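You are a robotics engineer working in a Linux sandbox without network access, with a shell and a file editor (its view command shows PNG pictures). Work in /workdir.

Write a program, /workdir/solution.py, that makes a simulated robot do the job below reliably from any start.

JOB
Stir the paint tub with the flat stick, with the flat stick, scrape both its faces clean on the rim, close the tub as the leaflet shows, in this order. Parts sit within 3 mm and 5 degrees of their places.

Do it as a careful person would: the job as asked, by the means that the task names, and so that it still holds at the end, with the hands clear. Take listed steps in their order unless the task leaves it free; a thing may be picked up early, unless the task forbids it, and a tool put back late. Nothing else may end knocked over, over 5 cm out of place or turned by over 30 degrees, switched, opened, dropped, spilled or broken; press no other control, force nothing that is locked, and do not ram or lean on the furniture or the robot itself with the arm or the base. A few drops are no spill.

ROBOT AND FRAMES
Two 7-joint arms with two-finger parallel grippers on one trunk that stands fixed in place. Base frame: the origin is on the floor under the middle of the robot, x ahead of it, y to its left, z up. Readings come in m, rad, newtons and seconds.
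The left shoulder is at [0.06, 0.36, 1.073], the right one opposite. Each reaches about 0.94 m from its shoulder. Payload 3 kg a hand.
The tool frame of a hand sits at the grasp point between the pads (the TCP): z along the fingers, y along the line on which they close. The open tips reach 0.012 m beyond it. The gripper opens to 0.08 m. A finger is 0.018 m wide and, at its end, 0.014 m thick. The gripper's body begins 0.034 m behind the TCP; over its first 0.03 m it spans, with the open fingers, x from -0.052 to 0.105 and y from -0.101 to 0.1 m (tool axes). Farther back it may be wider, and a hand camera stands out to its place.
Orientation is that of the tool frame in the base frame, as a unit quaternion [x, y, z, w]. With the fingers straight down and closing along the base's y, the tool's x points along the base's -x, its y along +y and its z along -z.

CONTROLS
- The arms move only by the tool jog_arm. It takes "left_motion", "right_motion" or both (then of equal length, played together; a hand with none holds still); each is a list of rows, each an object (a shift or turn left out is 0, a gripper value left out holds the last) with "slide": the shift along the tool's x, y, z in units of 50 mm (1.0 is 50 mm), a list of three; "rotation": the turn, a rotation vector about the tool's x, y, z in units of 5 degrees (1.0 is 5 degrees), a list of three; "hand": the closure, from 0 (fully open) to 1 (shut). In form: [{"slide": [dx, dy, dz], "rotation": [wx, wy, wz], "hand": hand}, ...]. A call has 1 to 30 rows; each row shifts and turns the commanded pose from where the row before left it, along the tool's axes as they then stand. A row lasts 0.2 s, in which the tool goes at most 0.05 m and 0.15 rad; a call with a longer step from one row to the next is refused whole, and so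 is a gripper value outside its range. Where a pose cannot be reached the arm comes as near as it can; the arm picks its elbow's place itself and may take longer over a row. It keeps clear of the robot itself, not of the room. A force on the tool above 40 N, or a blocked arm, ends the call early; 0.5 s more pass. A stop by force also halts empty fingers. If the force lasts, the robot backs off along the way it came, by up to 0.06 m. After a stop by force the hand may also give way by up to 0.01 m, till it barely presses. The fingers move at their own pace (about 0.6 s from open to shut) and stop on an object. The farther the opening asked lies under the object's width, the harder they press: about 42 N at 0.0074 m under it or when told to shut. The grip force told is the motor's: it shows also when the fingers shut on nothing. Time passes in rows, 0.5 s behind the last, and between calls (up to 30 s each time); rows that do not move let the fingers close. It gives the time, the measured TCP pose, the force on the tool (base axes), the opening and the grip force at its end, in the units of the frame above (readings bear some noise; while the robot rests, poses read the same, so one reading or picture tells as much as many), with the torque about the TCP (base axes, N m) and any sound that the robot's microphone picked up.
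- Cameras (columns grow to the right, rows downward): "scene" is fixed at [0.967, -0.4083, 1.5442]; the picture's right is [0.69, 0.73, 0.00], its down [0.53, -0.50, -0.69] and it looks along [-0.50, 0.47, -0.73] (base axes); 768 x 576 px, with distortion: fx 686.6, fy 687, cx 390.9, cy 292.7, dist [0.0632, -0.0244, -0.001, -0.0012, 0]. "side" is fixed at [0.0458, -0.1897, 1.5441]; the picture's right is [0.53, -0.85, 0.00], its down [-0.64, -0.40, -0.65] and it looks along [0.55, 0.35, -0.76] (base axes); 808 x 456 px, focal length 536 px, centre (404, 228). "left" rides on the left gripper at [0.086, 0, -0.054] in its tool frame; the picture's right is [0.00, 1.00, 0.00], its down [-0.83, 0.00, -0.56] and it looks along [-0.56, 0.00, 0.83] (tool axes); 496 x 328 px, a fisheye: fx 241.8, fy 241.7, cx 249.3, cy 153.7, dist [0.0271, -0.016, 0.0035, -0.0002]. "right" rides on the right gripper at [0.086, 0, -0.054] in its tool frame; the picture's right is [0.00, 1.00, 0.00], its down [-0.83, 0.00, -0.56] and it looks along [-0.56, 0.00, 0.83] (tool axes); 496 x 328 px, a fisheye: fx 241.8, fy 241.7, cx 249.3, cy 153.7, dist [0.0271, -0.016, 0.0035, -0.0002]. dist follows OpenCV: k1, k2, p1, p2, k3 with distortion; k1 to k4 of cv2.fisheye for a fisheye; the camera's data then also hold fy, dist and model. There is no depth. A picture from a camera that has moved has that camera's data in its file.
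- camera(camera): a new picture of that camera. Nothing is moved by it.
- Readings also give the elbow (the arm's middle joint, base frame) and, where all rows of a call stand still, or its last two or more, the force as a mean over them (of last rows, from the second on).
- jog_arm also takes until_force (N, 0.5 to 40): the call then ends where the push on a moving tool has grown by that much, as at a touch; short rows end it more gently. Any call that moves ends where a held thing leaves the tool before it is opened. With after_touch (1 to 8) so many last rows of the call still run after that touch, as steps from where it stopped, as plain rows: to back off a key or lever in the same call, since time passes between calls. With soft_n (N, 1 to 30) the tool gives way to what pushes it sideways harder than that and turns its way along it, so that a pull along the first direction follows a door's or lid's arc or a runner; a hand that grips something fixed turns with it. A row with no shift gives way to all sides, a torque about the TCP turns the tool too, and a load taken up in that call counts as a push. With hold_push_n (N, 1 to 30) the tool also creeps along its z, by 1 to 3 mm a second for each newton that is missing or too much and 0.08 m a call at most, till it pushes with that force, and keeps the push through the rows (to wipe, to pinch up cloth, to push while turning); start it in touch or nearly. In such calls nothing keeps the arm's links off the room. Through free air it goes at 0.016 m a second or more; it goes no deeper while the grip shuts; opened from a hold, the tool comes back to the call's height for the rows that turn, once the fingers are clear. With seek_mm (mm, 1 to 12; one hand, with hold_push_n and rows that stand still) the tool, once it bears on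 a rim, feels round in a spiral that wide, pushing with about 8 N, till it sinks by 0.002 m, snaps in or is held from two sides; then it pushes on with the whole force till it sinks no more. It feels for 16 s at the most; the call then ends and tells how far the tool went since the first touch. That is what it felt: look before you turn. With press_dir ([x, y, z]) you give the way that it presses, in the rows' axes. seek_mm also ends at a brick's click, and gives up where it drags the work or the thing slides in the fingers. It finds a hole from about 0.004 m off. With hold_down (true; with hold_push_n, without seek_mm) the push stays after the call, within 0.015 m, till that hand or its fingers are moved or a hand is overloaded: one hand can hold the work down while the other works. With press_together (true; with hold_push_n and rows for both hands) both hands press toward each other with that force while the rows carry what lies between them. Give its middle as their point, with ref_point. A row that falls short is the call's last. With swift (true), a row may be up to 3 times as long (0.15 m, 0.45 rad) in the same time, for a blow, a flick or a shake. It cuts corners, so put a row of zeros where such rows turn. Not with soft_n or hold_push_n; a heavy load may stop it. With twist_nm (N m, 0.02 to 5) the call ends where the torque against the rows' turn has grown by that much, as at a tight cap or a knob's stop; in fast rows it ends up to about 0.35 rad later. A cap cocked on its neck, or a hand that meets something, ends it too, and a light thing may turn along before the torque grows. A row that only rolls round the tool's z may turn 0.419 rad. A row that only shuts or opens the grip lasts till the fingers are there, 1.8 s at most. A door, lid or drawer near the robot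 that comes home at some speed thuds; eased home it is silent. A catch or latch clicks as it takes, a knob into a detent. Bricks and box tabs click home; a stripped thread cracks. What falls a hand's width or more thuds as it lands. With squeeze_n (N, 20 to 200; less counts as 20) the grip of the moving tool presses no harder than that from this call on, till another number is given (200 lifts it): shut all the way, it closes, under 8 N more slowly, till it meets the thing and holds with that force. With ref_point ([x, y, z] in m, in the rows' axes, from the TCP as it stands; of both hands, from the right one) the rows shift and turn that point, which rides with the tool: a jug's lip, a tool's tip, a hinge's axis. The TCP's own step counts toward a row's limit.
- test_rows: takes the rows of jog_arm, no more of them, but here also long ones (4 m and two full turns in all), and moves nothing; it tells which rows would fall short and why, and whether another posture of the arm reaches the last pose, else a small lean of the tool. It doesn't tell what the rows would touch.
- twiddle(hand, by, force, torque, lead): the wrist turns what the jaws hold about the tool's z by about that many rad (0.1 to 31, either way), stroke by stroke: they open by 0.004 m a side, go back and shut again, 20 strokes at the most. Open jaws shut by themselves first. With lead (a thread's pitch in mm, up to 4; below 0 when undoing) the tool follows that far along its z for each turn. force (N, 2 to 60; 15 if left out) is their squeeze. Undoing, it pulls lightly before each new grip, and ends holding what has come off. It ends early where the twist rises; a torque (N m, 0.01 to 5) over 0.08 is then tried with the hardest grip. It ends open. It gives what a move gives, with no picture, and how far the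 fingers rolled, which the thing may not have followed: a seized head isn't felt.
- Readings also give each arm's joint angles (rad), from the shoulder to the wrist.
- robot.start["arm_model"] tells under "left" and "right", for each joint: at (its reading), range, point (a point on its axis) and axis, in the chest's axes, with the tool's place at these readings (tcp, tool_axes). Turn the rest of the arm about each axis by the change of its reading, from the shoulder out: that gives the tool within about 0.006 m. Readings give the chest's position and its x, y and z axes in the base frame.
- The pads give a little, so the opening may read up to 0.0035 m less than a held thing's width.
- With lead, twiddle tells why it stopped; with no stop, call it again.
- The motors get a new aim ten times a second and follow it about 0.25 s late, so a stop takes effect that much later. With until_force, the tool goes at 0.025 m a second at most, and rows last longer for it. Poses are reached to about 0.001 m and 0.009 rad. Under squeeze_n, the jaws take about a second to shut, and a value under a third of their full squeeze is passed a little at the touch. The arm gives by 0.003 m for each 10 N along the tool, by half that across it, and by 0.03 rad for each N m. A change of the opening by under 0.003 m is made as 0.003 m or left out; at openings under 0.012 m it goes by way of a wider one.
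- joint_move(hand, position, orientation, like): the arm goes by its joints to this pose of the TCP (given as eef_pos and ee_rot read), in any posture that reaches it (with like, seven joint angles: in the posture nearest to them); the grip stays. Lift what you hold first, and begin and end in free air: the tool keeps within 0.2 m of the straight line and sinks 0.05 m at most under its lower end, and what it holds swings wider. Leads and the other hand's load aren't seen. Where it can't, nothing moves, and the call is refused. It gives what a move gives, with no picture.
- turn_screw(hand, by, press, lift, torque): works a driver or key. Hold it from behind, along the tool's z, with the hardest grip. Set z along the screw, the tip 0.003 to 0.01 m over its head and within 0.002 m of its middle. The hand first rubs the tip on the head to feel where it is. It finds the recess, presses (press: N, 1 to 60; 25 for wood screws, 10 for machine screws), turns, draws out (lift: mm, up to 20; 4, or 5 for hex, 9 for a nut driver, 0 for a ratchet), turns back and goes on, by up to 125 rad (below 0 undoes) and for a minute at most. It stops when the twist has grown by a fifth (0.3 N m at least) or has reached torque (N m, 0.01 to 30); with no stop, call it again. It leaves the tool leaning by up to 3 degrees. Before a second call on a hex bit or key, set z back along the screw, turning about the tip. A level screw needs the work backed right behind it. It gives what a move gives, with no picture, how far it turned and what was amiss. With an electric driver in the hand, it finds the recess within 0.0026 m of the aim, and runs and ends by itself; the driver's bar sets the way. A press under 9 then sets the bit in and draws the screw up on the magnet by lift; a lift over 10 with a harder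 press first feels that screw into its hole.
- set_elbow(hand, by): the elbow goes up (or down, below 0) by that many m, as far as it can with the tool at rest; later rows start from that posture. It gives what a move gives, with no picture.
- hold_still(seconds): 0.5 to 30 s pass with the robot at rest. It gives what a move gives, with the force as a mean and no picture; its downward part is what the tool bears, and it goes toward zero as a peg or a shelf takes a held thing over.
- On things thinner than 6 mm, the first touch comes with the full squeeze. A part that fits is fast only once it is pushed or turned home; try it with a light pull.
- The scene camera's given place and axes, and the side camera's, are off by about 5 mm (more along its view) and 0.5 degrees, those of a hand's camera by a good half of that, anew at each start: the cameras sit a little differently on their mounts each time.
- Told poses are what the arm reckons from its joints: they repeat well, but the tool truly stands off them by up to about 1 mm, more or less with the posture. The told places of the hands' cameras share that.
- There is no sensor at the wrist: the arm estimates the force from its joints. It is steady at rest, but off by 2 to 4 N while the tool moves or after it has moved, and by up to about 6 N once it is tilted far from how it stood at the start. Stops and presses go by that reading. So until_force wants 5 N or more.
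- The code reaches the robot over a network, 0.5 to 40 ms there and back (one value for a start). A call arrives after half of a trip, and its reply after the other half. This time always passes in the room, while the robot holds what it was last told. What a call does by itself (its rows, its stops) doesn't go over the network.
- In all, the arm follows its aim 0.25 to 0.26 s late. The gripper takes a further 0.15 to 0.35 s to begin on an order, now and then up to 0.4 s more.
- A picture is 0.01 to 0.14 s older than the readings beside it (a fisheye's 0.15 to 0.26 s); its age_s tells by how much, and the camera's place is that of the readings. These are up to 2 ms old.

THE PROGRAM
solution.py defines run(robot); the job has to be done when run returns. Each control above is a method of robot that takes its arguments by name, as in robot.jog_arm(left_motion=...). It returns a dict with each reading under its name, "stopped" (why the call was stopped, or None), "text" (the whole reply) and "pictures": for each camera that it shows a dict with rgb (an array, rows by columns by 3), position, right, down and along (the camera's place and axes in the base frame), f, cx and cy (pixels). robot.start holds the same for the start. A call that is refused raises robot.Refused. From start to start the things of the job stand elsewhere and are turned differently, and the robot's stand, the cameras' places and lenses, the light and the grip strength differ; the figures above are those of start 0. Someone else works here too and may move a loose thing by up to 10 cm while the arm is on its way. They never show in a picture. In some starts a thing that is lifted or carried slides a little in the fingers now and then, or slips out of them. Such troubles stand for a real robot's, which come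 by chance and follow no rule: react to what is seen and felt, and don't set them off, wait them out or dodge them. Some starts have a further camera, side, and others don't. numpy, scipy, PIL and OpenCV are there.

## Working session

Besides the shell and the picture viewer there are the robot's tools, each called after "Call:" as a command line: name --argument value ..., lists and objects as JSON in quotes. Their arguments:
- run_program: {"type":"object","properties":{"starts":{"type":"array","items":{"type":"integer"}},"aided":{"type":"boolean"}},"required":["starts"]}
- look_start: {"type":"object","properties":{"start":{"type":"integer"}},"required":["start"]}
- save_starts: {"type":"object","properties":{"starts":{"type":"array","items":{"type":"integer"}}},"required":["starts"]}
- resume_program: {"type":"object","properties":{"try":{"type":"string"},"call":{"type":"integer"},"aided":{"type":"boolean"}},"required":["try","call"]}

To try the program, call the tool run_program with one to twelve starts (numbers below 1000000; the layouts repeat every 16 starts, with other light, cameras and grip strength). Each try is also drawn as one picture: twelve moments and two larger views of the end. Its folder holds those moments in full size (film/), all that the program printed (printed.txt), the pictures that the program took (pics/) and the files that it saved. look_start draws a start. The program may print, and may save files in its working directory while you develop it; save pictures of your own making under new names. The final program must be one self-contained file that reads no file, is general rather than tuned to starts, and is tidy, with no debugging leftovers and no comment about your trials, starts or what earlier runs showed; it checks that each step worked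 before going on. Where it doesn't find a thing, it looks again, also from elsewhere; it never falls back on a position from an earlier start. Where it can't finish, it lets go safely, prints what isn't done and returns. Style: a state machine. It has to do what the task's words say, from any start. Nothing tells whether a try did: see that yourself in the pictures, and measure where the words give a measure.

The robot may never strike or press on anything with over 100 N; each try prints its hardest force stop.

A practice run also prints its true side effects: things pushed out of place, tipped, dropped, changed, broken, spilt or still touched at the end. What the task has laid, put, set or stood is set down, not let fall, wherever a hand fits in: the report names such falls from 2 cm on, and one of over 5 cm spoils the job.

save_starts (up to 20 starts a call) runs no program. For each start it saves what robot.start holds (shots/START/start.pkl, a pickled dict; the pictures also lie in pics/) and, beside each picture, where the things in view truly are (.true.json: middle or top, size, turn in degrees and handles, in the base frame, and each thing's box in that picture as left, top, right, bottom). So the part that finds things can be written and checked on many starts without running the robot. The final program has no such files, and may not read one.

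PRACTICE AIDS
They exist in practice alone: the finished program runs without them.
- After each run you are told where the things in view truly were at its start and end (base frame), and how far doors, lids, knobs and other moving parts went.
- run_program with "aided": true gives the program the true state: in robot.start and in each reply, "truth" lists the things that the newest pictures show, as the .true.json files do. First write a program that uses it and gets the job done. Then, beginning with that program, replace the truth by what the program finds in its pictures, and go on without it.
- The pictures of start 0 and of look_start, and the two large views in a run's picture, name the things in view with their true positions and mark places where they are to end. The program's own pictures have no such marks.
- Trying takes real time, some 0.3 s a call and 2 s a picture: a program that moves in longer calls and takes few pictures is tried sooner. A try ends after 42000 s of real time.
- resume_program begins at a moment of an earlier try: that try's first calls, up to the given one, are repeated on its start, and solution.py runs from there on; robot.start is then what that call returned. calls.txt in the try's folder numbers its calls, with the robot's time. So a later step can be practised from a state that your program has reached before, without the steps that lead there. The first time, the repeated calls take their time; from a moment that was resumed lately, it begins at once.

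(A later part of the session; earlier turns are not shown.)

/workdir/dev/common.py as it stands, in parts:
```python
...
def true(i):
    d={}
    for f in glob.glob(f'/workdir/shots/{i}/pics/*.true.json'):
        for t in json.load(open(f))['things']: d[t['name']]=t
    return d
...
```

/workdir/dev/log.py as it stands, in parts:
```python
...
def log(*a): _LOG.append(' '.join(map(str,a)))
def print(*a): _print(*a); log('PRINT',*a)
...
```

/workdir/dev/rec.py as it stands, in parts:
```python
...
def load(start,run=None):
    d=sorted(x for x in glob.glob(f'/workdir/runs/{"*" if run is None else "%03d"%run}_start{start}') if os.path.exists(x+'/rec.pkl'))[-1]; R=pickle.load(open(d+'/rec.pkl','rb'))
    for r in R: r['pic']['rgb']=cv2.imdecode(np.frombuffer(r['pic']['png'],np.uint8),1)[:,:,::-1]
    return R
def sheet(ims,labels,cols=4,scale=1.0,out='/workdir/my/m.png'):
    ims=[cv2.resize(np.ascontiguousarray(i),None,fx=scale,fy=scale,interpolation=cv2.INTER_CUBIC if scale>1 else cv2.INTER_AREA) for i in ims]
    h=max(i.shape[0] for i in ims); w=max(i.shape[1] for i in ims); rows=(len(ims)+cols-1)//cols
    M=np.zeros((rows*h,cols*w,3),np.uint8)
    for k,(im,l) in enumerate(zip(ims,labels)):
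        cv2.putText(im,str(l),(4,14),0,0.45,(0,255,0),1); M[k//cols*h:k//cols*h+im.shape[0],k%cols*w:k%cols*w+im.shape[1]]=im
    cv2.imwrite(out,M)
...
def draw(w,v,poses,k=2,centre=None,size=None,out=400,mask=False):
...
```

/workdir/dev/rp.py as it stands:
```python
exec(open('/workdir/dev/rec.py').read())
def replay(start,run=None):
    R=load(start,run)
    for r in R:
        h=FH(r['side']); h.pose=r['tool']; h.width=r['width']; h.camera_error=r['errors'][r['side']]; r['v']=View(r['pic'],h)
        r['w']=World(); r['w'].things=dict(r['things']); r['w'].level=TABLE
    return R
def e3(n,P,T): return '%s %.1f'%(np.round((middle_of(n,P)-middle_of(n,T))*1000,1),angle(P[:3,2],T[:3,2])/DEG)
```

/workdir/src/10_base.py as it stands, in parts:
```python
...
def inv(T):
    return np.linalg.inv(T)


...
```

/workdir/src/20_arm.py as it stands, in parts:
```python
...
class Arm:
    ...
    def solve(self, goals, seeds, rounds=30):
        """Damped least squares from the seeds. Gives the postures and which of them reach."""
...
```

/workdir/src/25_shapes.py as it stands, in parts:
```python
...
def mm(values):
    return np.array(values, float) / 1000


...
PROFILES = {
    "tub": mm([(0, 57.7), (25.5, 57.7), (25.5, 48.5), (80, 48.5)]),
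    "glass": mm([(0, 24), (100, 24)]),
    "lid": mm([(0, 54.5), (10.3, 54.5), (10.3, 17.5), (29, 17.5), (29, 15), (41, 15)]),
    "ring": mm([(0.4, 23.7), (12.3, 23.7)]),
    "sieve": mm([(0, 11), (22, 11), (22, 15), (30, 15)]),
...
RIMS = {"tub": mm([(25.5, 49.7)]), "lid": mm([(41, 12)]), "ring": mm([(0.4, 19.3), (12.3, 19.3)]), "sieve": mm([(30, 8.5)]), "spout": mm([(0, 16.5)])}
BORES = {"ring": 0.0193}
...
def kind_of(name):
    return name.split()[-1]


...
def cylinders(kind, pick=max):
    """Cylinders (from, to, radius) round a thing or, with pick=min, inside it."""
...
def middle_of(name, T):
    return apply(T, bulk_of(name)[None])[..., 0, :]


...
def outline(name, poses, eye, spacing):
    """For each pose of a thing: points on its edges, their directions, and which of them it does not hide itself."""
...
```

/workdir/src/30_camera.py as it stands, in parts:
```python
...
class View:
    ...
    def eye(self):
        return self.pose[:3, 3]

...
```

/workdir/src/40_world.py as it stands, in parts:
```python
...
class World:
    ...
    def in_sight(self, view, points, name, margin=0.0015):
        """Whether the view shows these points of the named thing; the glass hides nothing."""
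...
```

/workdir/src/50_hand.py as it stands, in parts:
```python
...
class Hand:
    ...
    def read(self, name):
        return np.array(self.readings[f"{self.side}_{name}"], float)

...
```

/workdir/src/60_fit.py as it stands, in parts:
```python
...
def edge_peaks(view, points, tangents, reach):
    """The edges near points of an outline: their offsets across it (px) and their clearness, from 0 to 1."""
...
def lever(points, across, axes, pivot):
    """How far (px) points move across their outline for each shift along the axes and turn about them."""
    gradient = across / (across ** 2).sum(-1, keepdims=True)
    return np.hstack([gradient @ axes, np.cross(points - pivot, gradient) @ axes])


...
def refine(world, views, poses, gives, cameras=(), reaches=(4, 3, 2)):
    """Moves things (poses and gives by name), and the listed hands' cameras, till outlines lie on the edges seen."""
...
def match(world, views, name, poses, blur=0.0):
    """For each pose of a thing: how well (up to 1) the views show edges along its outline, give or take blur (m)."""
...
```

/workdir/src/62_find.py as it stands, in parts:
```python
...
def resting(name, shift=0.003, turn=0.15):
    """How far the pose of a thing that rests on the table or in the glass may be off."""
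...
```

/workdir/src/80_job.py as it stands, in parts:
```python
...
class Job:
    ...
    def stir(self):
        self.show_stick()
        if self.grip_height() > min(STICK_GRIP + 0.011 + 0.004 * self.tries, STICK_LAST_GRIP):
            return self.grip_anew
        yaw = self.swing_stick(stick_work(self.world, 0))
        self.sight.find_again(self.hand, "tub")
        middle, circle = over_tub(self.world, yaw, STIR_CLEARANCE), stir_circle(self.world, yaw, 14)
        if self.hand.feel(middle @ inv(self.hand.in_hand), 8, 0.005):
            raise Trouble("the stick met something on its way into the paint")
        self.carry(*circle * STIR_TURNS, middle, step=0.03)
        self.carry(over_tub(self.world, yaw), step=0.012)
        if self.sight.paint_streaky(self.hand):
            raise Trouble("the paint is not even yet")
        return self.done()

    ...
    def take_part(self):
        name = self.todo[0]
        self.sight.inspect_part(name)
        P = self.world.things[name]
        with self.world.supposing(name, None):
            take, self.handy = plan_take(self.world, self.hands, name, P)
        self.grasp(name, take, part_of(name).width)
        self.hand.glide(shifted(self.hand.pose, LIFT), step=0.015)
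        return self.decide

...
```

```bash
cd /workdir && cat > dev/lg.sh <<'E'
#!/bin/bash
# lg.sh run start from-pattern count
f=$(ls -d /workdir/runs/*$1_start$2 | tail -1)/log.txt
awk -v p="$3" 'index($0,p){on=1} on' $f | sed -E 's/ +/ /g; s/\[ /[/g; s/ \]/]/g; s/stopped in row ([0-9]+) \([a-z]+ hand\):/stop\1/; s/ real [0-9]+//; s/ 0\.0deg//g' | cut -c1-${5:-170} | head -${4:-60}
E
chmod +x dev/lg.sh; dev/lg.sh 020 48 "> scrape" 22; echo ...; dev/lg.sh 020 48 "> take_part ['sieve" 100
```

```text
> scrape ['scrape the stick'] t 172.5
 fit #19 stick 0.72 [0.5586 0.0168 0.8573] err [0.2 0. 1.3] 0.2deg
 stick grip [0.9 0. 171.7] lean 1.3 
 settle #20 tub 0.56 moved [1.6 1.5 0.] err [0.1 0.5 -0.]
 fit #21 stick 0.72 [0.5608 0.0183 0.8508] err [0.8 -0.1 -4.2] 0.2deg
 stick grip [0.7 -0. 176.7] lean 1.3 
 settle #22 tub 0.52 moved [0.4 0.5 0.] err [0.5 0. -0.]
 fit #23 stick 0.73 [0.5618 0.018 0.8602] err [0.8 -0.8 2.2] 0.2deg
 stick grip [0.5 -0. 171.2] lean 1.1 
 settle #24 tub 0.51 moved [-0.3 -0.9 0.] err [0.2 1.1 -0.]
 fit #25 stick 0.78 [0.5613 0.0169 0.8537] err [-0.1 -1.3 0.7] 0.5deg
 stick grip [1.6 0. 172.8] lean 1.3 
 settle #26 tub 0.50 moved [0.2 0.3 0.] err [-0.6 0.4 -0.]
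 fit #27 stick 0.77 [0.561 0.0177 0.8556] err [0.5 -0.5 1.6] 0.3deg
 stick grip [1.6 0. 172.3] lean 0.9 
 settle #28 tub 0.51 moved [0. -0.5 0.] err [1.4 0.9 -0.]
 fit #29 stick 0.79 [0.5621 0.0164 0.8537] err [0.1 -1.2 0.7] 0.2deg
 stick grip [1.3 0. 173.6] lean 0.8 
 settle #30 tub 0.49 moved [0.2 0. 0.] err [-0.4 -1.1 -0.]
 stick grip [1.3 0. 173.6] lean 0.8 NO VIEW
PRINT Trying again: no clear way for the right arm.
> recover ['scrape the stick'] t 308.9
...
> take_part ['sieve'] t 770.8
 fit #95-96 sieve 0.47 [0.5141 0.1425 0.74] err [1.1 0.5 0.]
 take left cost 0.03 lean 0 skew 0 roll 0 
 settle #97 sieve 0.55 moved [-0.1 -0.3 0.] err [1. 0.2 0.]
 settle #98 sieve 0.57 moved [0.6 -0.4 0.] err [1.6 -0.2 0.]
 settle #99 sieve 0.51 moved [1. -0.8 0.] err [1.6 -0. 0.]
 width 0.0282 grip 31.6
> fit_part ['sieve'] t 792.8
 fit #100 sieve 0.69 [0.5139 0.1374 0.8061] err [0.2 -4.4 -2.9] 1.2deg
 held #100 was 0.56 err [1.3 -0.2 0.2] 
 fit #101 sieve 0.75 [0.5592 0.0132 0.9039] err [0.4 -4.4 -3.1] 1.3deg
 held #101 was 0.69 err [1.6 -0.5 0.] 0.1deg 
 settle #101 lid 0.67 moved [1.1 0.6 0.] err [1.7 1.1 -0.5]
 fit #102 sieve 0.72 [0.5607 0.0149 0.8636] err [0.8 -3.9 -2.4] 0.5deg
 held #102 was 0.63 err [1.9 -0.8 0.5] 0.2deg 
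 settle #102 lid 0.65 moved [-0.4 -1.5 0.] err [1.4 -0.4 -0.5]
 fit #103 sieve 0.71 [0.561 0.0137 0.8628] err [1. -3.1 -3.2] 0.6deg
 held #103 was 0.61 err [1.8 -0.2 -0.3] 0.2deg 
 settle #103 lid 0.68 moved [0.1 0.5 0.] err [1.5 0.1 -0.5]
 l t 805.9 [0.5608 0.0185 0.8717] F [1.5 0.8 2.2] w 0.0282 stop11 the force on the to 
 settle #104 sieve 0.72 moved [-0.2 -0.7 -2.6] 2.1deg err [1.3 -1.6 -2.6] 2.1deg
> review ['spout'] t 808.4
> take_part ['spout'] t 813.3
 fit #108-109 spout 0.53 [0.7896 -0.0035 0.7605] err [0.9 -0.3 0.5] 0.4deg
 take right cost 0.81 lean -50 skew 0 roll 0 
 settle #110 spout 0.68 moved [-0.2 0.8 0.] err [0.6 0.5 0.5] 0.4deg
 settle #111 spout 0.75 moved [-0.8 0.8 0.] 0.2deg err [-0.2 1.3 0.5] 0.2deg
 settle #112 spout 0.36 moved [0.6 -1. 0.] 1.2deg err [-2.8 11.8 -0.5] 77.5deg
 width 0.0405 grip 30.5
> fit_part ['spout'] t 847.3
 fit #113 spout 0.66 [0.7883 -0.0043 0.8265] err [-2.6 12.5 -4.1] 91.7deg
 held #113 was 0.51 err [-1.7 13.2 -0.1] 91.5deg CHANGED [-3. -0.4 1.9] 3deg
 fit #114 spout 0.69 [0.5619 0.019 0.9181] err [-2.4 5.3 1.6] 4.6deg
 held #114 was 0.56 err [-1.7 2.7 0.1] 2.0deg 
 settle #114 lid 0.43 moved [-0.1 -2.6 0.] err [1.4 -2.5 -0.5]
 fit #115 spout 0.45 [0.5608 0.0164 0.8702] err [-3.8 8.6 3.2] 17.7deg
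 held #115 was 0.39 err [-1.4 3.1 0.6] 2.9deg 
 settle #115 lid 0.33 moved [0.4 -0.1 0.] err [1.8 -2.6 -0.5]
 fit #116 spout 0.43 [0.5575 0.0233 0.8737] err [-6.4 11.7 7.2] 3.0deg
 held #116 was 0.44 err [-2. 2.9 0.7] 2.7deg 
 settle #116 lid 0.29 moved [0.6 0.2 0.] err [2.4 -2.4 -0.5]
 fit #117 spout 0.45 [0.5611 0.0172 0.8708] err [-5.7 9.8 3.6] 19.2deg
 held #117 was 0.44 err [-2.1 3. 0.7] 2.8deg 
 settle #117 lid 0.30 moved [-0. -0.1 0.] err [2.4 -2.5 -0.5]
 fit #118 spout 0.43 [0.5611 0.0175 0.8705] err [-5.4 9.6 3.5] 17.1deg
 held #118 was 0.43 err [-2.2 3. 0.7] 2.7deg 
 settle #118 lid 0.27 moved [-0. 0.1 0.] err [2.4 -2.4 -0.5]
 r t 873.0 [0.5648 0.0109 0.8791] F [-1.7 -1.4 -0.9] w 0.0406 stop3 the force on the to 
 r t 890.1 [0.5697 0.0032 0.8783] F [-0.8 -5. 10.9] w 0.0406 ['the right tool went since the first touch: [0.0049, -0.0078, -0.0007]']
 r t 891.2 [0.5695 0.0037 0.8783] F [-0.9 -4. 0.9] w 0.0406 stop3 the force on the to 
PRINT Trying again: the spout does not go down to its seat.
> recover ['spout'] t 891.2
PRINT Trying again: no way for the left arm: it found no way there; nothing moved.
> recover ['spout'] t 902.9
 fit #121-123 tub 0.51 [0.5602 0.0176 0.746] err [-0.8 -0.4 -0.]
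> fit_part ['spout'] t 924.2
 fit #124 spout 0.59 [0.5657 0.0103 0.9019] err [-1.9 6.2 1.3] 5.5deg
 held #124 was 0.59 err [-1.5 3.5 -0.2] 3.5deg 
 fit #125 spout 0.61 [0.5606 0.017 0.9191] err [-2.3 6. 1.6] 6.2deg
 held #125 was 0.58 err [-1.6 2.7 -0.1] 3.8deg 
 settle #125 lid 0.40 moved [0.8 1.2 0.] err [1. -2.1 -0.5]
 fit #126 spout 0.58 [0.5606 0.0195 0.8701] err [-4.5 9.9 3.2] 15.8deg
 held #126 was 0.53 err [-1.5 3.3 0.3] 3.8deg 
 settle #126 lid 0.30 moved [1.7 -0.5 0.] err [2.7 -2.6 -0.5]
 fit #127 spout 0.54 [0.5628 0.0186 0.8692] err [-3.1 7.3 2.6] 8.5deg
 held #127 was 0.39 err [-1.9 3.1 0.2] 3.5deg 
 settle #127 lid 0.27 moved [0.8 0.4 0.] err [3.5 -2.2 -0.5]
 fit #128 spout 0.52 [0.5631 0.0198 0.8703] err [-4.6 9.7 3.6] 13.5deg
 held #128 was 0.48 err [-2. 3.4 0.4] 3.6deg 
 settle #128 lid 0.30 moved [0.4 -0.3 0.] err [3.9 -2.4 -0.5]
 fit #129 spout 0.52 [0.5634 0.0187 0.8701] err [-4. 8.4 3.4] 12.6deg
 held #129 was 0.43 err [-1.6 3.1 0.3] 3.6deg 
 settle #129 lid 0.28 moved [0.1 -0.1 0.] err [4. -2.5 -0.5]
 r t 943.5 [0.5672 0.012 0.8787] F [-3.2 -2.3 0.] w 0.0406 stop3 the force on the to 
 r t 960.6 [0.5661 0.0111 0.8785] F [-3.3 -5. 7.2] w 0.0406 ['the right tool went since the first touch: [-0.0012, -0.0009, -0.0004]']
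 r t 961.7 [0.5664 0.0106 0.8785] F [-2. -4. 2.2] w 0.0406 stop3 the force on the to 
PRINT Trying again: the spout does not go down to its seat.
> recover ['spout'] t 961.7
 fit #130-132 tub 0.50 [0.5606 0.0174 0.746] err [-0.4 -1.6 -0.]
> fit_part ['spout'] t 977.9
 fit #133 spout 0.65 [0.563 0.0166 0.9017] err [-0.1 1.5 1.8] 9.7deg
 held #133 was 0.50 err [-1.3 3.3 0.1] 3.7deg CHANGED [-2.6 -0.5 -0.] 13deg
 fit #134 spout 0.70 [0.5668 0.0145 0.9159] err [-0.7 0.6 -0.1] 22.2deg
 held #134 was 0.65 err [0.7 -1.1 1.1] 10.1deg 
 settle #134 lid 0.35 moved [-2.6 1.3 0.] err [1.8 -2.4 -0.5]
 fit #135 spout 0.62 [0.5648 0.0161 0.8671] err [-0.5 0.2 -0.5] 2.5deg
 held #135 was 0.14 err [-0.9 0.7 0.5] 1.5deg CHANGED [0.3 0.1 1.] 4deg
 settle #135 lid 0.41 moved [-0.2 1. 0.] err [1.6 -1.4 -0.5]
 fit #136 spout 0.65 [0.565 0.0163 0.8672] err [1. -0.7 -1.3] 6.2deg
 held #136 was 0.69 err [0.3 -0.4 -0.7] 4.1deg 
 settle #136 lid 0.51 moved [-0.6 0.6 0.] err [1. -0.8 -0.5]
 fit #137 spout 0.70 [0.5649 0.0159 0.8669] err [1.6 -0.6 -1.7] 8.1deg
 held #137 was 0.68 err [0.6 -0. -0.7] 4.4deg 
 settle #137 lid 0.53 moved [-0.8 0.3 0.] err [1. -0.5 -0.5] 1.0deg
 fit #138 spout 0.64 [0.5633 0.0174 0.8675] err [0.5 0.2 -1.] 5.3deg
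 held #138 was 0.68 err [-0.1 0.2 -0.6] 4.6deg 
 settle #138 lid 0.53 moved [-0.6 0.4 0.] err [0.4 -1. -0.5] 1.0deg
 r t 998.3 [0.5636 0.0159 0.8795] F [-2.4 -1.5 -1.2] w 0.041 stop3 the force on the to 
 r t 1010.2 [0.5627 0.0149 0.86] F [-2.3 -3.4 1.4] w 0.0408 stop5 it sank and bears a ['the right tool went since the first touch: [-0.0013, -0.0012, -0.0196]']
 r t 1011.4 [0.5628 0.015 0.86] F [-1.7 -3.5 0.8] w 0.0408 stop2 the force on the to 
```

```bash
cd /workdir && cat > /tmp/c.py <<'E'
exec(open('/workdir/dev/rp.py').read())
R=replay(48,20); ims=[]
for i,n,s in ((99,'sieve',0.028),(102,'sieve',0.04),(104,'sieve',0.04),(112,'spout',0.045),(114,'spout',0.07),(116,'spout',0.07)):
    r=R[i]; T=r['holder']@r['in_hand'] if r['load'] and i not in(99,112) else r['things'][n]
    P={n:T}
    if i in(102,114,116): P['lid']=r['truth']['lid']; r['w'].things[n]=T
    ims.append(draw(r['w'],r['v'],P,centre=middle_of(n,T),size=s,out=500))
sheet(ims,['']*6,3)
E
python /tmp/c.py
```

```text
(no output)
```

View /workdir/my/m.png

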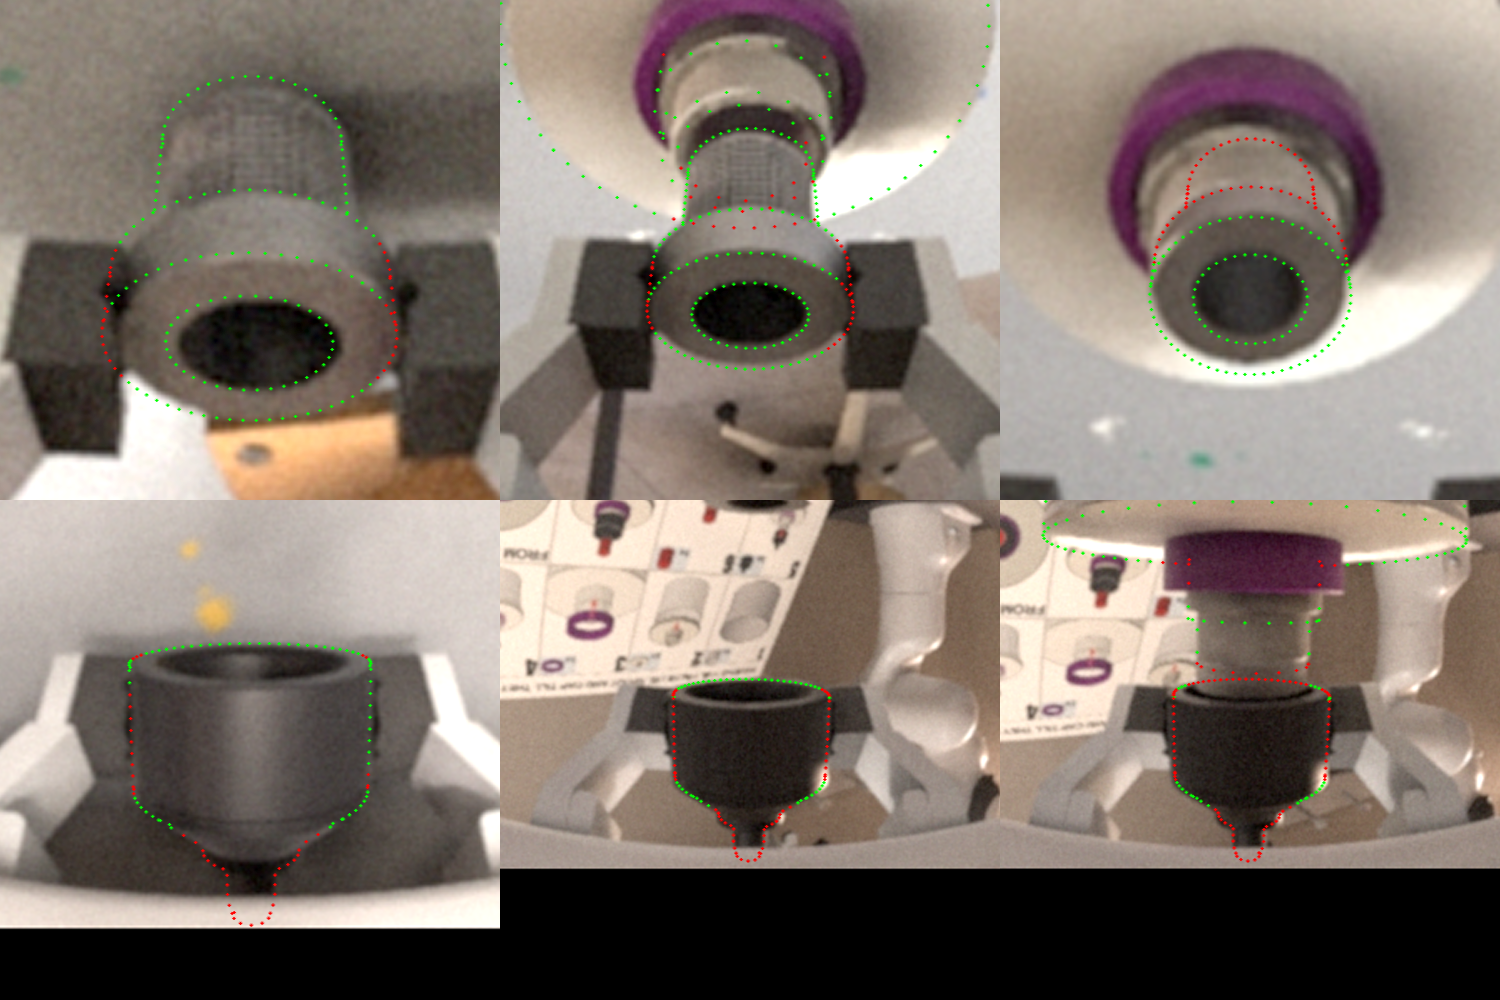

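```bash
cd /workdir && dev/lg.sh 020 52 "> fit_part ['sieve" 200 | grep -v "^ fit" | awk '/> take_part \[.spout/{exit} 1' | head -42; echo; dev/lg.sh 020 50 "> take_part ['cap" 200 | grep -v "^ fit #[0-9]* cap" | head -62; python - <<'E'
import json,glob
d={}
for f in glob.glob('/workdir/shots/0/pics/*.true.json'):
    for t in json.load(open(f))['things']: d[t['name']]=t['size']
print(d)
E
```

```text
> fit_part ['sieve'] t 504.9
 held #73 was 0.53 err [-1.9 -0.2 -0.1] CHANGED [-4.7 -0.5 2.9] 1deg
 held #74 was 0.74 err [2.1 3.7 -1.8] 1.2deg 
 settle #74 lid 0.69 moved [-0.4 -0.2 0.] err [-0.5 -0.1 -0.5]
 held #75 was 0.69 err [1.4 3.8 -2.] 1.3deg 
 settle #75 lid 0.58 moved [0.5 0. 0.] err [0.1 -0.1 -0.5]
 l t 512.3 [0.6081 0.1149 0.8933] F [-0.5 0.2 0.8] w 0.0286 stop6 the force on the too 
 l t 529.5 [0.605 0.1172 0.8913] F [2.9 -0.2 8.6] w 0.0279 ['the left tool went since the first touch: [-0.0029, 0.0023, -0.002]']
 l t 530.7 [0.6068 0.1176 0.8911] F [-0.1 0.7 1.] w 0.0279 stop4 the force on the too 
PRINT Trying again: the sieve does not go down to its seat.
> recover ['sieve'] t 530.7
> fit_part ['sieve'] t 532.1
 held #77 was 0.20 err [5.1 7.1 -4.4] 21.6deg CHANGED [10. 1.1 -6.6] 22deg
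 held #78 was 0.57 err [2.9 1.3 -0.3] 0.2deg 
 settle #78 lid 0.64 moved [-0.6 -0.1 0.] err [-0.4 -0.1 -0.5]
 held #79 was 0.45 err [2.3 1.2 -0.3] 0.2deg 
 settle #79 lid 0.63 moved [0.1 0.2 0.] err [-0.4 0.1 -0.5]
 l t 541.3 [0.6052 0.1166 0.8723] F [0.2 0. 1.2] w 0.0279 stop11 the force on the to 
 l t 558.5 [0.6088 0.1197 0.8727] F [-6.4 -2.2 8.6] w 0.0279 ['the left tool went since the first touch: [0.0036, 0.0031, 0.0006]']
 l t 559.6 [0.6074 0.1181 0.8725] F [-2.7 -0.2 1.6] w 0.0279 stop3 the force on the too 
PRINT Trying again: the sieve does not go down to its seat.
> recover ['sieve'] t 559.6
> fit_part ['sieve'] t 575.3
 held #82 was 0.42 err [0.8 0.9 -0.4] 4.7deg CHANGED [-3.2 -0.4 1.7] 5deg
 held #83 was 0.64 err [2.7 2.1 -1.] 0.9deg 
 settle #83 lid 0.69 moved [0.2 -0.9 0.] err [0. 0.5 -0.5]
 held #84 was 0.60 err [2.6 2.4 -0.8] 0.8deg 
 settle #84 lid 0.64 moved [0.2 0. 0.] err [0.2 0.5 -0.5]
 l t 583.0 [0.6059 0.1151 0.8712] F [2.1 1.6 2.3] w 0.0279 stop11 the force on the to 
 settle #85 sieve 0.62 moved [0.9 0.7 0.] 0.5deg err [1.1 1.2 0.] 0.5deg
> review ['spout'] t 585.8

> take_part ['cap'] t 852.1
 fit #125-126 cap 0.82 [0.5471 0.175 0.7484] err [0.4 0.7 0.4] 0.3deg
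 hollowness 0.713
 hollowness 0.181
 take right cost 2.18 lean -17 skew 90 roll 0 staged
 settle #127 cap 0.68 moved [-0.7 -0.5 0.] 0.4deg err [-0.2 0.2 0.4] 0.1deg
 settle #128 cap 0.68 moved [-1.1 -0.8 0.] 0.2deg err [-1.3 -0.6 0.4] 0.3deg
 settle #129 cap 0.11 moved [0.8 0.3 0.] 2.8deg err [0.5 3.8 -0.6] 6.6deg
 width 0.0206 grip 32.5
> lay_part ['cap'] t 891.4
 held #130 was 0.36 err [0.2 3.7 -0.9] 3.8deg 
 r t 899.5 [0.463 -0.0822 0.7539] F [-0.4 -0.5 0.8] w 0.0206 stop14 the force on the t 
> review ['cap'] t 902.2
 fit #131-136 cap 0.59 [0.4628 -0.0931 0.7484] err [0.9 -1. 0.4] 85.4deg
> take_part ['cap'] t 919.8
 fit #137-138 cap 0.84 [0.4614 -0.092 0.7484] err [-0.3 0.1 0.4] 85.0deg
 hollowness 0.144
 hollowness 0.794
 take left cost 0.66 lean -50 skew 0 roll 0 
 settle #139 cap 0.68 moved [1.3 0.2 0.] err [0.9 0.4 0.4] 95.0deg
 settle #140 cap 0.73 moved [0.2 0. 0.] 0.1deg err [1.1 0.4 0.4] 94.9deg
 settle #141 cap 0.54 moved [1.5 -2.2 0.] 2.6deg err [2.6 -0.8 -0.6] 99.4deg
 width 0.0156 grip 32.9
> fit_part ['cap'] t 954.1
 held #142 was 0.54 err [2.5 -1.1 -0.3] 99.4deg 
 held #143 was 0.27 err [3. 1.7 0.4] 4.0deg CHANGED [-7.4 -1.5 4.5] 16deg
 settle #143 spout 0.73 moved [1.5 0.2 0.] err [0.8 0.2 -0.5]
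PRINT Trying again: the cap has slid in the fingers.
> recover ['cap'] t 960.6
 fit #144-146 tub 0.61 [0.6601 0.0673 0.746] err [0.1 0.3 -0.]
> fit_part ['cap'] t 975.0
 held #147 was 0.51 err [4.8 -3.7 3.] 11.8deg 
 held #148 was 0.58 err [-1.3 -5.7 1.9] 12.9deg 
 settle #148 spout 0.62 moved [0.3 1.1 0.] err [0.4 -0.2 -0.5]
 held #149 was 0.54 err [-1.9 -5.6 1.3] 12.8deg 
 settle #149 spout 0.52 moved [0.1 -0.4 0.] err [0.4 -0.6 -0.5]
 l t 982.8 [0.6652 0.077 0.9159] F [-0.4 0. -0.9] w 0.0156 stop4 the force on the too 
 l t 999.9 [0.6628 0.0734 0.9126] F [-0.7 -1.8 0.5] w 0.0156 ['the left tool went since the first touch: [-0.0027, -0.0038, -0.0036]']
 l t 1001.7 [0.6628 0.0726 0.9033] F [-1.8 -1.3 0.5] w 0.0156 stop6 the force on the too 
PRINT Trying again: the cap does not go down to its seat.
> recover ['cap'] t 1001.7
 fit #150-152 tub 0.56 [0.6605 0.0685 0.746] err [-0.5 -0.5 -0.]
> fit_part ['cap'] t 1018.5
 held #153 was 0.58 err [-1.8 -5.3 1.3] 11.9deg 
PRINT Trying again: no clear way for the left arm.
> recover ['cap'] t 1018.5
 fit #154-156 tub 0.57 [0.661 0.0694 0.746] err [-0. 0.4 -0.]
> fit_part ['cap'] t 1035.8
 held #157 was 0.59 err [-1.8 -5.4 1.4] 11.7deg 
 held #158 was 0.60 err [-1.7 -5.3 1.] 12.0deg 
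 settle #158 spout 0.64 moved [-1.7 -0.5 0.] err [-1.4 -1. -0.5]
 held #159 was 0.59 err [-1.8 -5.8 1.6] 11.9deg 
 settle #159 spout 0.55 moved [1.3 -0.4 0.] err [-0.1 -1.4 -0.5]
 held #160 was 0.60 err [-1.2 -5.5 1.7] 11.9deg 
 settle #160 spout 0.58 moved [-0. 0. 0.] err [-0.1 -1.4 -0.5]
 l t 1042.5 [0.6656 0.0782 0.9158] F [-0.5 -0.9 -0.7] w 0.0155 stop4 the force on the too 
 l t 1059.6 [0.6658 0.0784 0.9156] F [0.5 -1.7 5.2] w 0.0155 ['the left tool went since the first touch: [0.0, 0.0003, 0.0]']
 l t 1060.7 [0.666 0.0781 0.9157] F [-0.2 -1.5 -1.1] w 0.0155 stop3 the force on the too 
PRINT Trying again: the cap does not go down to its seat.
> recover ['cap'] t 1060.7
 fit #161-163 tub 0.56 [0.6607 0.0693 0.746] err [-0.3 1.3 -0.]
> fit_part ['cap'] t 1078.2
{'flat stick': [0.2, 0.025, 0.002], 'paint tub': [0.1, 0.1, 0.08], 'purple ring': [0.048, 0.048, 0.013], 'sieve': [0.03, 0.03, 0.03], 'tub lid': [0.109, 0.109, 0.041], 'spout': [0.041, 0.041, 0.051], 'spout cap': [0.017, 0.017, 0.021], 'leaflet': [0.42, 0.193, 0.265], 'yellow ring': [0.048, 0.048, 0.013], 'drip glass': [0.048, 0.048, 0.1], 'green ring': [0.048, 0.048, 0.013]}
```

```bash
cd /workdir && cat > dev/prof.py <<'E'
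exec(open('/workdir/dev/rp.py').read())
def setp(kind,p):
    p=list(p)
    if kind=='sieve': PROFILES[kind]=mm([(p[0],p[1]),(p[2],p[3]),(p[2],p[4]),(p[5],p[4])]); RIMS[kind]=mm([(p[5],p[6])])
    if kind=='ring': PROFILES[kind]=mm([(p[0],p[1]),(p[2],p[1])]); RIMS[kind]=mm([(p[0],p[3]),(p[2],p[3])]); BORES[kind]=p[3]/1000
    if kind=='cap': PROFILES[kind]=mm([(0,p[0]),(p[1],p[2])])
    if kind=='spout': PROFILES[kind]=mm([(0,p[0]),(p[1],p[0]),(p[2],p[3]),(p[4],p[3]),(p[4],p[5]),(p[6],p[5]),(p[7],p[8])])
    if kind=='lid': PROFILES[kind]=mm([(p[7],p[0]),(p[1],p[0]),(p[1],p[2]),(p[3],p[2]),(p[3],p[4]),(p[5],p[4])]); RIMS[kind]=mm([(p[5],p[6])])
    cylinders.cache_clear()
P0=dict(sieve=[0,10.4,22,10.6,14.4,30,8.0],ring=[0.4,23.7,12.3,19.3],cap=[8.4,21,8.4],spout=[20.5,23,33.5,8.7,36,4.4,47,51,3.4],lid=[54.5,10.3,17.5,29,15,41,12,0])
data={k:[] for k in P0}
for s in range(48,54):
    R=replay(s,20)
    for i,r in enumerate(R):
        t=r['tag'].split(' ',1); k=kind_of(t[1]) if len(t)>1 and t[1] else ''
        if k in P0 and t[0] in('inspect_part','find_again') and r['width']>0.02 and not r['load']:
            j=next((j for j in range(i,min(i+4,len(R))) if R[j]['tag'].startswith('find_again')),None)
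            if j is None or t[1] not in R[j]['things']: continue
            T=R[j]['things'][t[1]]
            if T[2,3]<0.78: data[k].append((r['w'],r['v'],t[1],T))
    del R
for kind in sys.argv[1:]:
    p=np.array(P0[kind],float); D=data[kind]
    for it in range(4):
        setp(kind,p); A=np.eye(len(p))*4; b=4*(np.array(P0[kind])-p); sc=[]
        for m,(w,v,n,T) in enumerate(D):
            T=refine(w,[v],{n:T},{n:resting(n)},reaches=(5,3,2))[n]; s=match(w,[v],n,T[None])[0]
            if s<0.4: continue
            sc.append(s); D[m]=(w,v,n,T)
            pts,tan,seen=(a[0] for a in outline(n,T[None],v.eye,0.0013)); seen&=w.in_sight(v,pts,n)
            off,cl,ac=edge_peaks(v,pts[seen],tan[seen],2); me=cl**2*np.exp(-0.5*(off/1.2)**2); bi=me.argmax(1); e=np.arange(len(bi)); wt=me[e,bi]; o=np.where(wt>0,off[e,bi],0)
            g=ac/(ac**2).sum(-1,keepdims=True); J=[]
            for k in range(len(p)):
                q=p.copy(); q[k]+=1e-4; setp(kind,q); p2=outline(n,T[None],v.eye,0.0013)[0][0]
                J.append(((p2-pts)[seen]*g).sum(-1)/1e-4 if p2.shape==pts.shape else 0*wt)
            setp(kind,p); J=np.array(J).T; N=lever(pts[seen],ac,np.eye(3),T[:3,3])*np.array([1,1,0.01,0,0,30])*1e-3
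            W=np.sqrt(wt)[:,None]; N*=W; J=J*W; o=o*W[:,0]; Pn=N@np.linalg.solve(N.T@N+1e-2*np.eye(6),N.T); J-=Pn@J; o-=Pn@o
            A+=J.T@J; b+=J.T@o
        print(kind,len(sc),'%.3f'%np.mean(sc),np.round(p,2)); p=p+np.linalg.solve(A,b)*1.3
    print('  ->',np.round(p,2),'sd',np.round(np.sqrt(np.diag(np.linalg.inv(A))),2))
E
export OMP_NUM_THREADS=1 OPENBLAS_NUM_THREADS=1; python dev/prof.py sieve ring cap spout lid
cat > /tmp/c.py <<'E'
exec(open('/workdir/dev/rp.py').read())
R=replay(50,20); ims=[]
for i,n,s in ((137,'cap',0.02),(140,'cap',0.022),(141,'cap',0.022),(142,'cap',0.022),(143,'cap',0.022),(149,'cap',0.04)):
    r=R[i]; T=r['holder']@inv(R[141]['holder'])@R[141]['things'][n] if i>141 else R[141]['things'][n]
    P={n:T}
    ims.append(draw(r['w'],r['v'],P,centre=middle_of(n,T),size=s,out=400))
sheet(ims,['']*6,3)
E
python /tmp/c.py
```

```text
sieve 23 0.590 [ 0.  10.4 22.  10.6 14.4 30.   8. ]
sieve 23 0.607 [ 0.92 10.47 21.9  11.29 14.56 29.82  8.26]
sieve 23 0.610 [ 1.57 10.53 21.99 11.1  14.62 29.76  8.2 ]
sieve 23 0.615 [ 2.05 10.7  21.57 11.12 14.68 29.42  8.25]
  -> [ 2.4  10.8  21.46 11.06 14.7  29.33  8.25] sd [0.27 0.06 0.21 0.16 0.03 0.18 0.03]
ring 24 0.766 [ 0.4 23.7 12.3 19.3]
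ring 24 0.770 [ 0.51 23.94 12.59 19.47]
ring 24 0.770 [ 0.61 23.91 12.54 19.42]
ring 24 0.770 [ 0.59 23.92 12.55 19.43]
  -> [ 0.59 23.92 12.55 19.43] sd [0.31 0.07 0.27 0.06]
cap 28 0.753 [ 8.4 21.   8.4]
cap 28 0.780 [ 8.1  20.04  8.04]
cap 28 0.778 [ 8.16 20.04  8.06]
cap 28 0.778 [ 8.16 20.03  8.06]
  -> [ 8.16 20.03  8.05] sd [0.04 0.06 0.04]
spout 31 0.728 [20.5 23.  33.5  8.7 36.   4.4 47.  51.   3.4]
spout 31 0.753 [20.19 22.92 32.61  8.84 35.68  4.42 46.59 50.64  3.01]
spout 31 0.752 [20.21 22.96 32.61  8.85 35.71  4.43 46.62 50.67  3.16]
spout 31 0.752 [20.21 22.96 32.62  8.84 35.71  4.43 46.61 50.66  3.12]
  -> [20.21 22.96 32.61  8.85 35.71  4.43 46.61 50.65  3.14] sd [0.02 0.04 0.09 0.04 0.05 0.03 0.26 0.07 0.06]
lid 24 0.688 [54.5 10.3 17.5 29.  15.  41.  12.   0. ]
lid 24 0.693 [54.7  10.49 17.73 29.17 14.98 40.75 12.09  0.37]
lid 24 0.694 [54.66 10.45 17.73 29.17 14.98 40.72 12.05  0.3 ]
lid 24 0.695 [54.67 10.45 17.74 29.17 14.99 40.67 12.04  0.3 ]
  -> [54.67 10.45 17.74 29.17 15.   40.64 12.02  0.31] sd [0.11 0.23 0.04 0.19 0.04 0.17 0.03 0.26]
```

View /workdir/my/m.png

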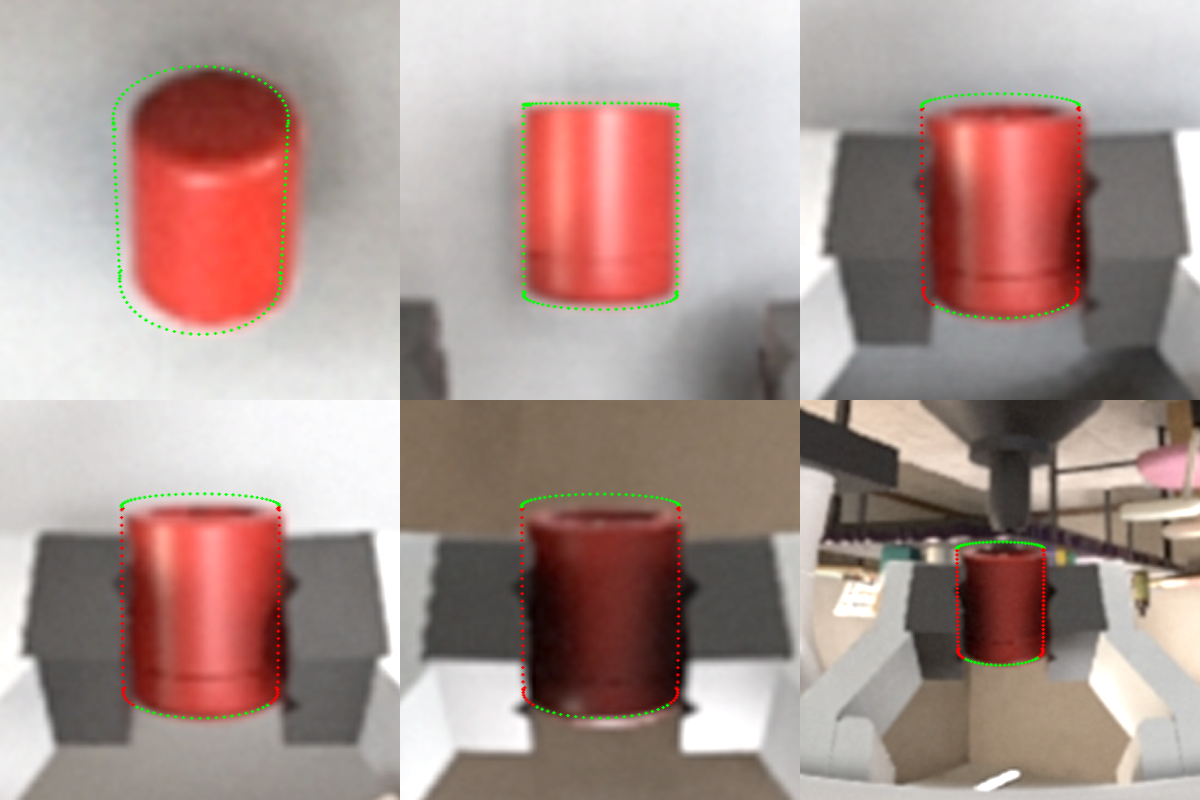

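```bash
cd /workdir && dev/lg.sh 020 51 "> take_part ['spout" 60 | grep -v "^ fit #[0-9]* " ; echo; dev/lg.sh 020 49 "> put_stick_back" 16; echo; dev/lg.sh 020 53 "> take_part ['cap" 14; grep -h "stick grip\|wet_share\|pale_share" runs/020_start5[0-3]/log.txt | awk '{printf "%s ", ($1=="stick"? $(NF-2-($NF=="VIEW"?2:0)) ($NF=="VIEW"?"NV":""):$1"="$2)} END{print ""}' | fold -w 200; tail -5 runs/020_start51/calls.txt | cut -c1-330
```

```text
> take_part ['spout'] t 552.6
 fit #85-86 spout 0.76 [0.5662 -0.1364 0.7605] err [-0. 0.1 0.5] 0.6deg
 take left cost 2.17 lean 90 skew 0 roll 0 staged
 settle #87 spout 0.82 moved [2.8 3. 0.] 0.3deg err [2.8 3.1 0.5] 0.8deg
 settle #88 spout 0.79 moved [-0.8 0.5 0.] err [2. 3.6 0.5] 0.8deg
 settle #89 spout 0.52 moved [2.3 1.6 0.] 0.4deg err [15. 7.1 0.5] 84.8deg
 width 0.0401 grip 25.6
> lay_part ['spout'] t 585.4
 held #90 was 0.46 err [14.9 7.2 -1.6] 87.8deg 
> review ['spout'] t 595.9
> take_part ['spout'] t 602.2
 fit #94-95 spout 0.72 [0.3334 -0.06 0.7605] err [9.8 -8.9 -0.5] 90.1deg
 take right cost 0.65 lean -50 skew 0 roll 0 
 settle #96 spout 0.69 moved [-0.4 0. 0.] 0.5deg err [9.3 -8.9 -0.5] 90.6deg
 settle #97 spout 0.77 moved [0.3 0.7 0.] 0.3deg err [9.6 -8.2 -0.5] 90.3deg
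 settle #98 spout 0.58 moved [0.3 -0.1 0.] err [9.9 -8.1 -0.5] 89.3deg
 width 0.0409 grip 25.7
 r t 629.5 [0.334 -0.0449 0.8283] F [1.3 0. -1.7] w 0.0191 stop5 the held thing left 
PRINT Trying again: the right hand was stopped: stop5 the held thing left the tool; the commanded pose is now the measured one.
> recover ['spout'] t 629.5
> review ['spout'] t 629.5
 fit #99-104 spout 0.52 [0.2913 -0.0619 0.7605] err [-9.3 -8.4 -0.5] 89.8deg
> take_part ['spout'] t 646.0
 fit #105-106 spout 0.69 [0.2901 -0.0615 0.7605] err [-10.3 -7.9 -0.5] 90.5deg
 take right cost 0.96 lean -50 skew 0 roll 0 
 settle #107 spout 0.68 moved [0.4 0.7 0.] 0.5deg err [-9.9 -7.2 -0.5] 90.0deg
 settle #108 spout 0.74 moved [0.3 -0.3 0.] 0.1deg err [-9.6 -7.5 -0.5] 90.1deg
 settle #109 spout 0.45 moved [0.7 0.2 0.] 0.1deg err [-9.9 -7.3 0.5] 90.2deg
 width 0.0405 grip 26.5
> fit_part ['spout'] t 678.3
 held #110 was 0.63 err [-9.6 -7.2 0.2] 90.2deg 
 held #111 was 0.61 err [0.2 -0. 1.5] 0.1deg 
 settle #111 lid 0.35 moved [-3.2 1.4 0.] err [0.3 2.8 -0.5]
 held #112 was 0.22 err [0.3 -0.4 1.7] 1.1deg 
 settle #112 lid 0.33 moved [-0.9 -0.8 0.] err [-0.6 1.9 -0.5]
 held #113 was 0.16 err [0.4 -0.6 0.8] 1.1deg CHANGED [-6.1 0.6 2.3] 10deg
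 settle #113 lid 0.34 moved [-0.1 -0.6 0.] err [-0.7 1.4 -0.5]
PRINT Trying again: the spout has slid in the fingers.
> recover ['spout'] t 692.1
PRINT Trying again: no way for the left arm: it found no way there; nothing moved.
> recover ['spout'] t 701.8
PRINT Trying again: no way for the left arm: it found no way there; nothing moved.
> recover ['spout'] t 715.0
PRINT Trying again: no way for the left arm: it found no way there; nothing moved.
> recover ['spout'] t 726.8
PRINT Trying again: no way for the left arm: it found no way there; nothing moved.
> recover ['spout'] t 738.6
PRINT Trying again: no way for the left arm: it found no way there; nothing moved.
> give_up ['spout'] t 754.3
PRINT Not done: fit the spout, fit the cap
 r t 767.7 [0.5703 -0.1398 0.7548] F [1.6 0.4 -0.6] w 0.0405 stop19 the force on the t 

> put_stick_back ['put the stick back'] t 483.1
 fit #49 glass 0.00 [0.6104 0.1398 0.74] err [0.4 -0.2 0.]
 fit #49 glass 0.31 [0.4999 0.0387 0.74] err [-110.1 -101.3 0.]
 fit #50 stick 0.74 [0.501 0.0376 0.8619] err [0.4 -0.7 2.9] 0.3deg
 stick grip [0. -0. 170.6] lean -1.1 
 settle #51 glass 0.20 moved [-0.3 -0.5 0.] err [-110.3 -101.8 0.]
PRINT Trying again: the glass is not where it was.
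> recover ['put the stick back'] t 494.5
 fit #52 tub 0.57 [0.5096 0.0183 0.746] err [-0.4 1.3 -0.]
> put_stick_back ['put the stick back'] t 495.4
 fit #53 glass 0.22 [0.4936 0.0336 0.74] err [-116.4 -106.4 0.]
 fit #53 glass 0.63 [0.6106 0.1402 0.74] err [0.6 0.2 0.]
 fit #54 stick 0.65 [0.6095 0.1409 0.8627] err [-0.5 0.3 6.7] 0.2deg
 stick grip [1.1 -0. 166.6] lean -1.5 
 settle #55 glass 0.55 moved [-0.4 -0.1 0.] err [0.3 0.1 0.]
> review ['put the stick back'] t 515.9

> take_part ['cap'] t 947.0
 fit #119-120 cap 0.64 [0.4369 0.1167 0.7484] err [-0.7 -1.5 0.4] 173.6deg
 hollowness 0.151
 hollowness 0.161
PRINT Trying again: no hand can take the cap where it lies.
> recover ['cap'] t 963.1
> review ['cap'] t 963.1
> take_part ['cap'] t 974.6
 fit #124-125 cap 0.83 [0.4171 0.1103 0.7484] err [-0.9 -0.4 0.4] 1.4deg
 hollowness 0.231
 hollowness 0.020
 take right cost 3.27 lean 22 skew 90 roll 0 staged
 settle #126 cap 0.65 moved [0.5 0.1 0.] 0.3deg err [-0.4 -0.3 0.4] 1.0deg
 settle #127 cap 0.65 moved [-0.3 0.1 0.] 0.4deg err [-0.7 -0.1 0.4] 0.7deg
170.9] pale_share=0.000 175.3] 171.2] 172.1] 172.3] 172.9] 172.4] 171.3] wet_share=0.000 171.5] 172.4] 171.7] 173.7] 174.] 172.5] 169.9] wet_share=0.000 173.9] wet_share=0.000 174.6] 173.7] 169.2] pal
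e_share=0.000 171.2] 171.8] 165.6] 172.6] 170.6] ] ]NV 171.7] wet_share=0.000 171.7]NV 173.2] wet_share=0.000 172.6] 171.2] pale_share=0.003 167.6] 173.3] ] 173.2] 168.8] 174.2] 174.2]NV 171.4] wet_sh
are=0.000 171.4]NV 172.1] wet_share=0.000 171.9] 164.9] pale_share=0.002 165.5] 169.2] 167.4] 162.4] 169.5] 171.5] 166.6] wet_share=0.000 167.4] 169.5] ] 169.8] 168.6] 170.1] 166.4] 169.2] 164.1] 169.
9] 163.1] wet_share=0.000 164.7] wet_share=0.000 170.8] 
475 762.0 s joint_move
476 763.3 s joint_move
477 767.7 s jog_arm
478 768.7 s jog_arm
479 770.2 s jog_arm
```

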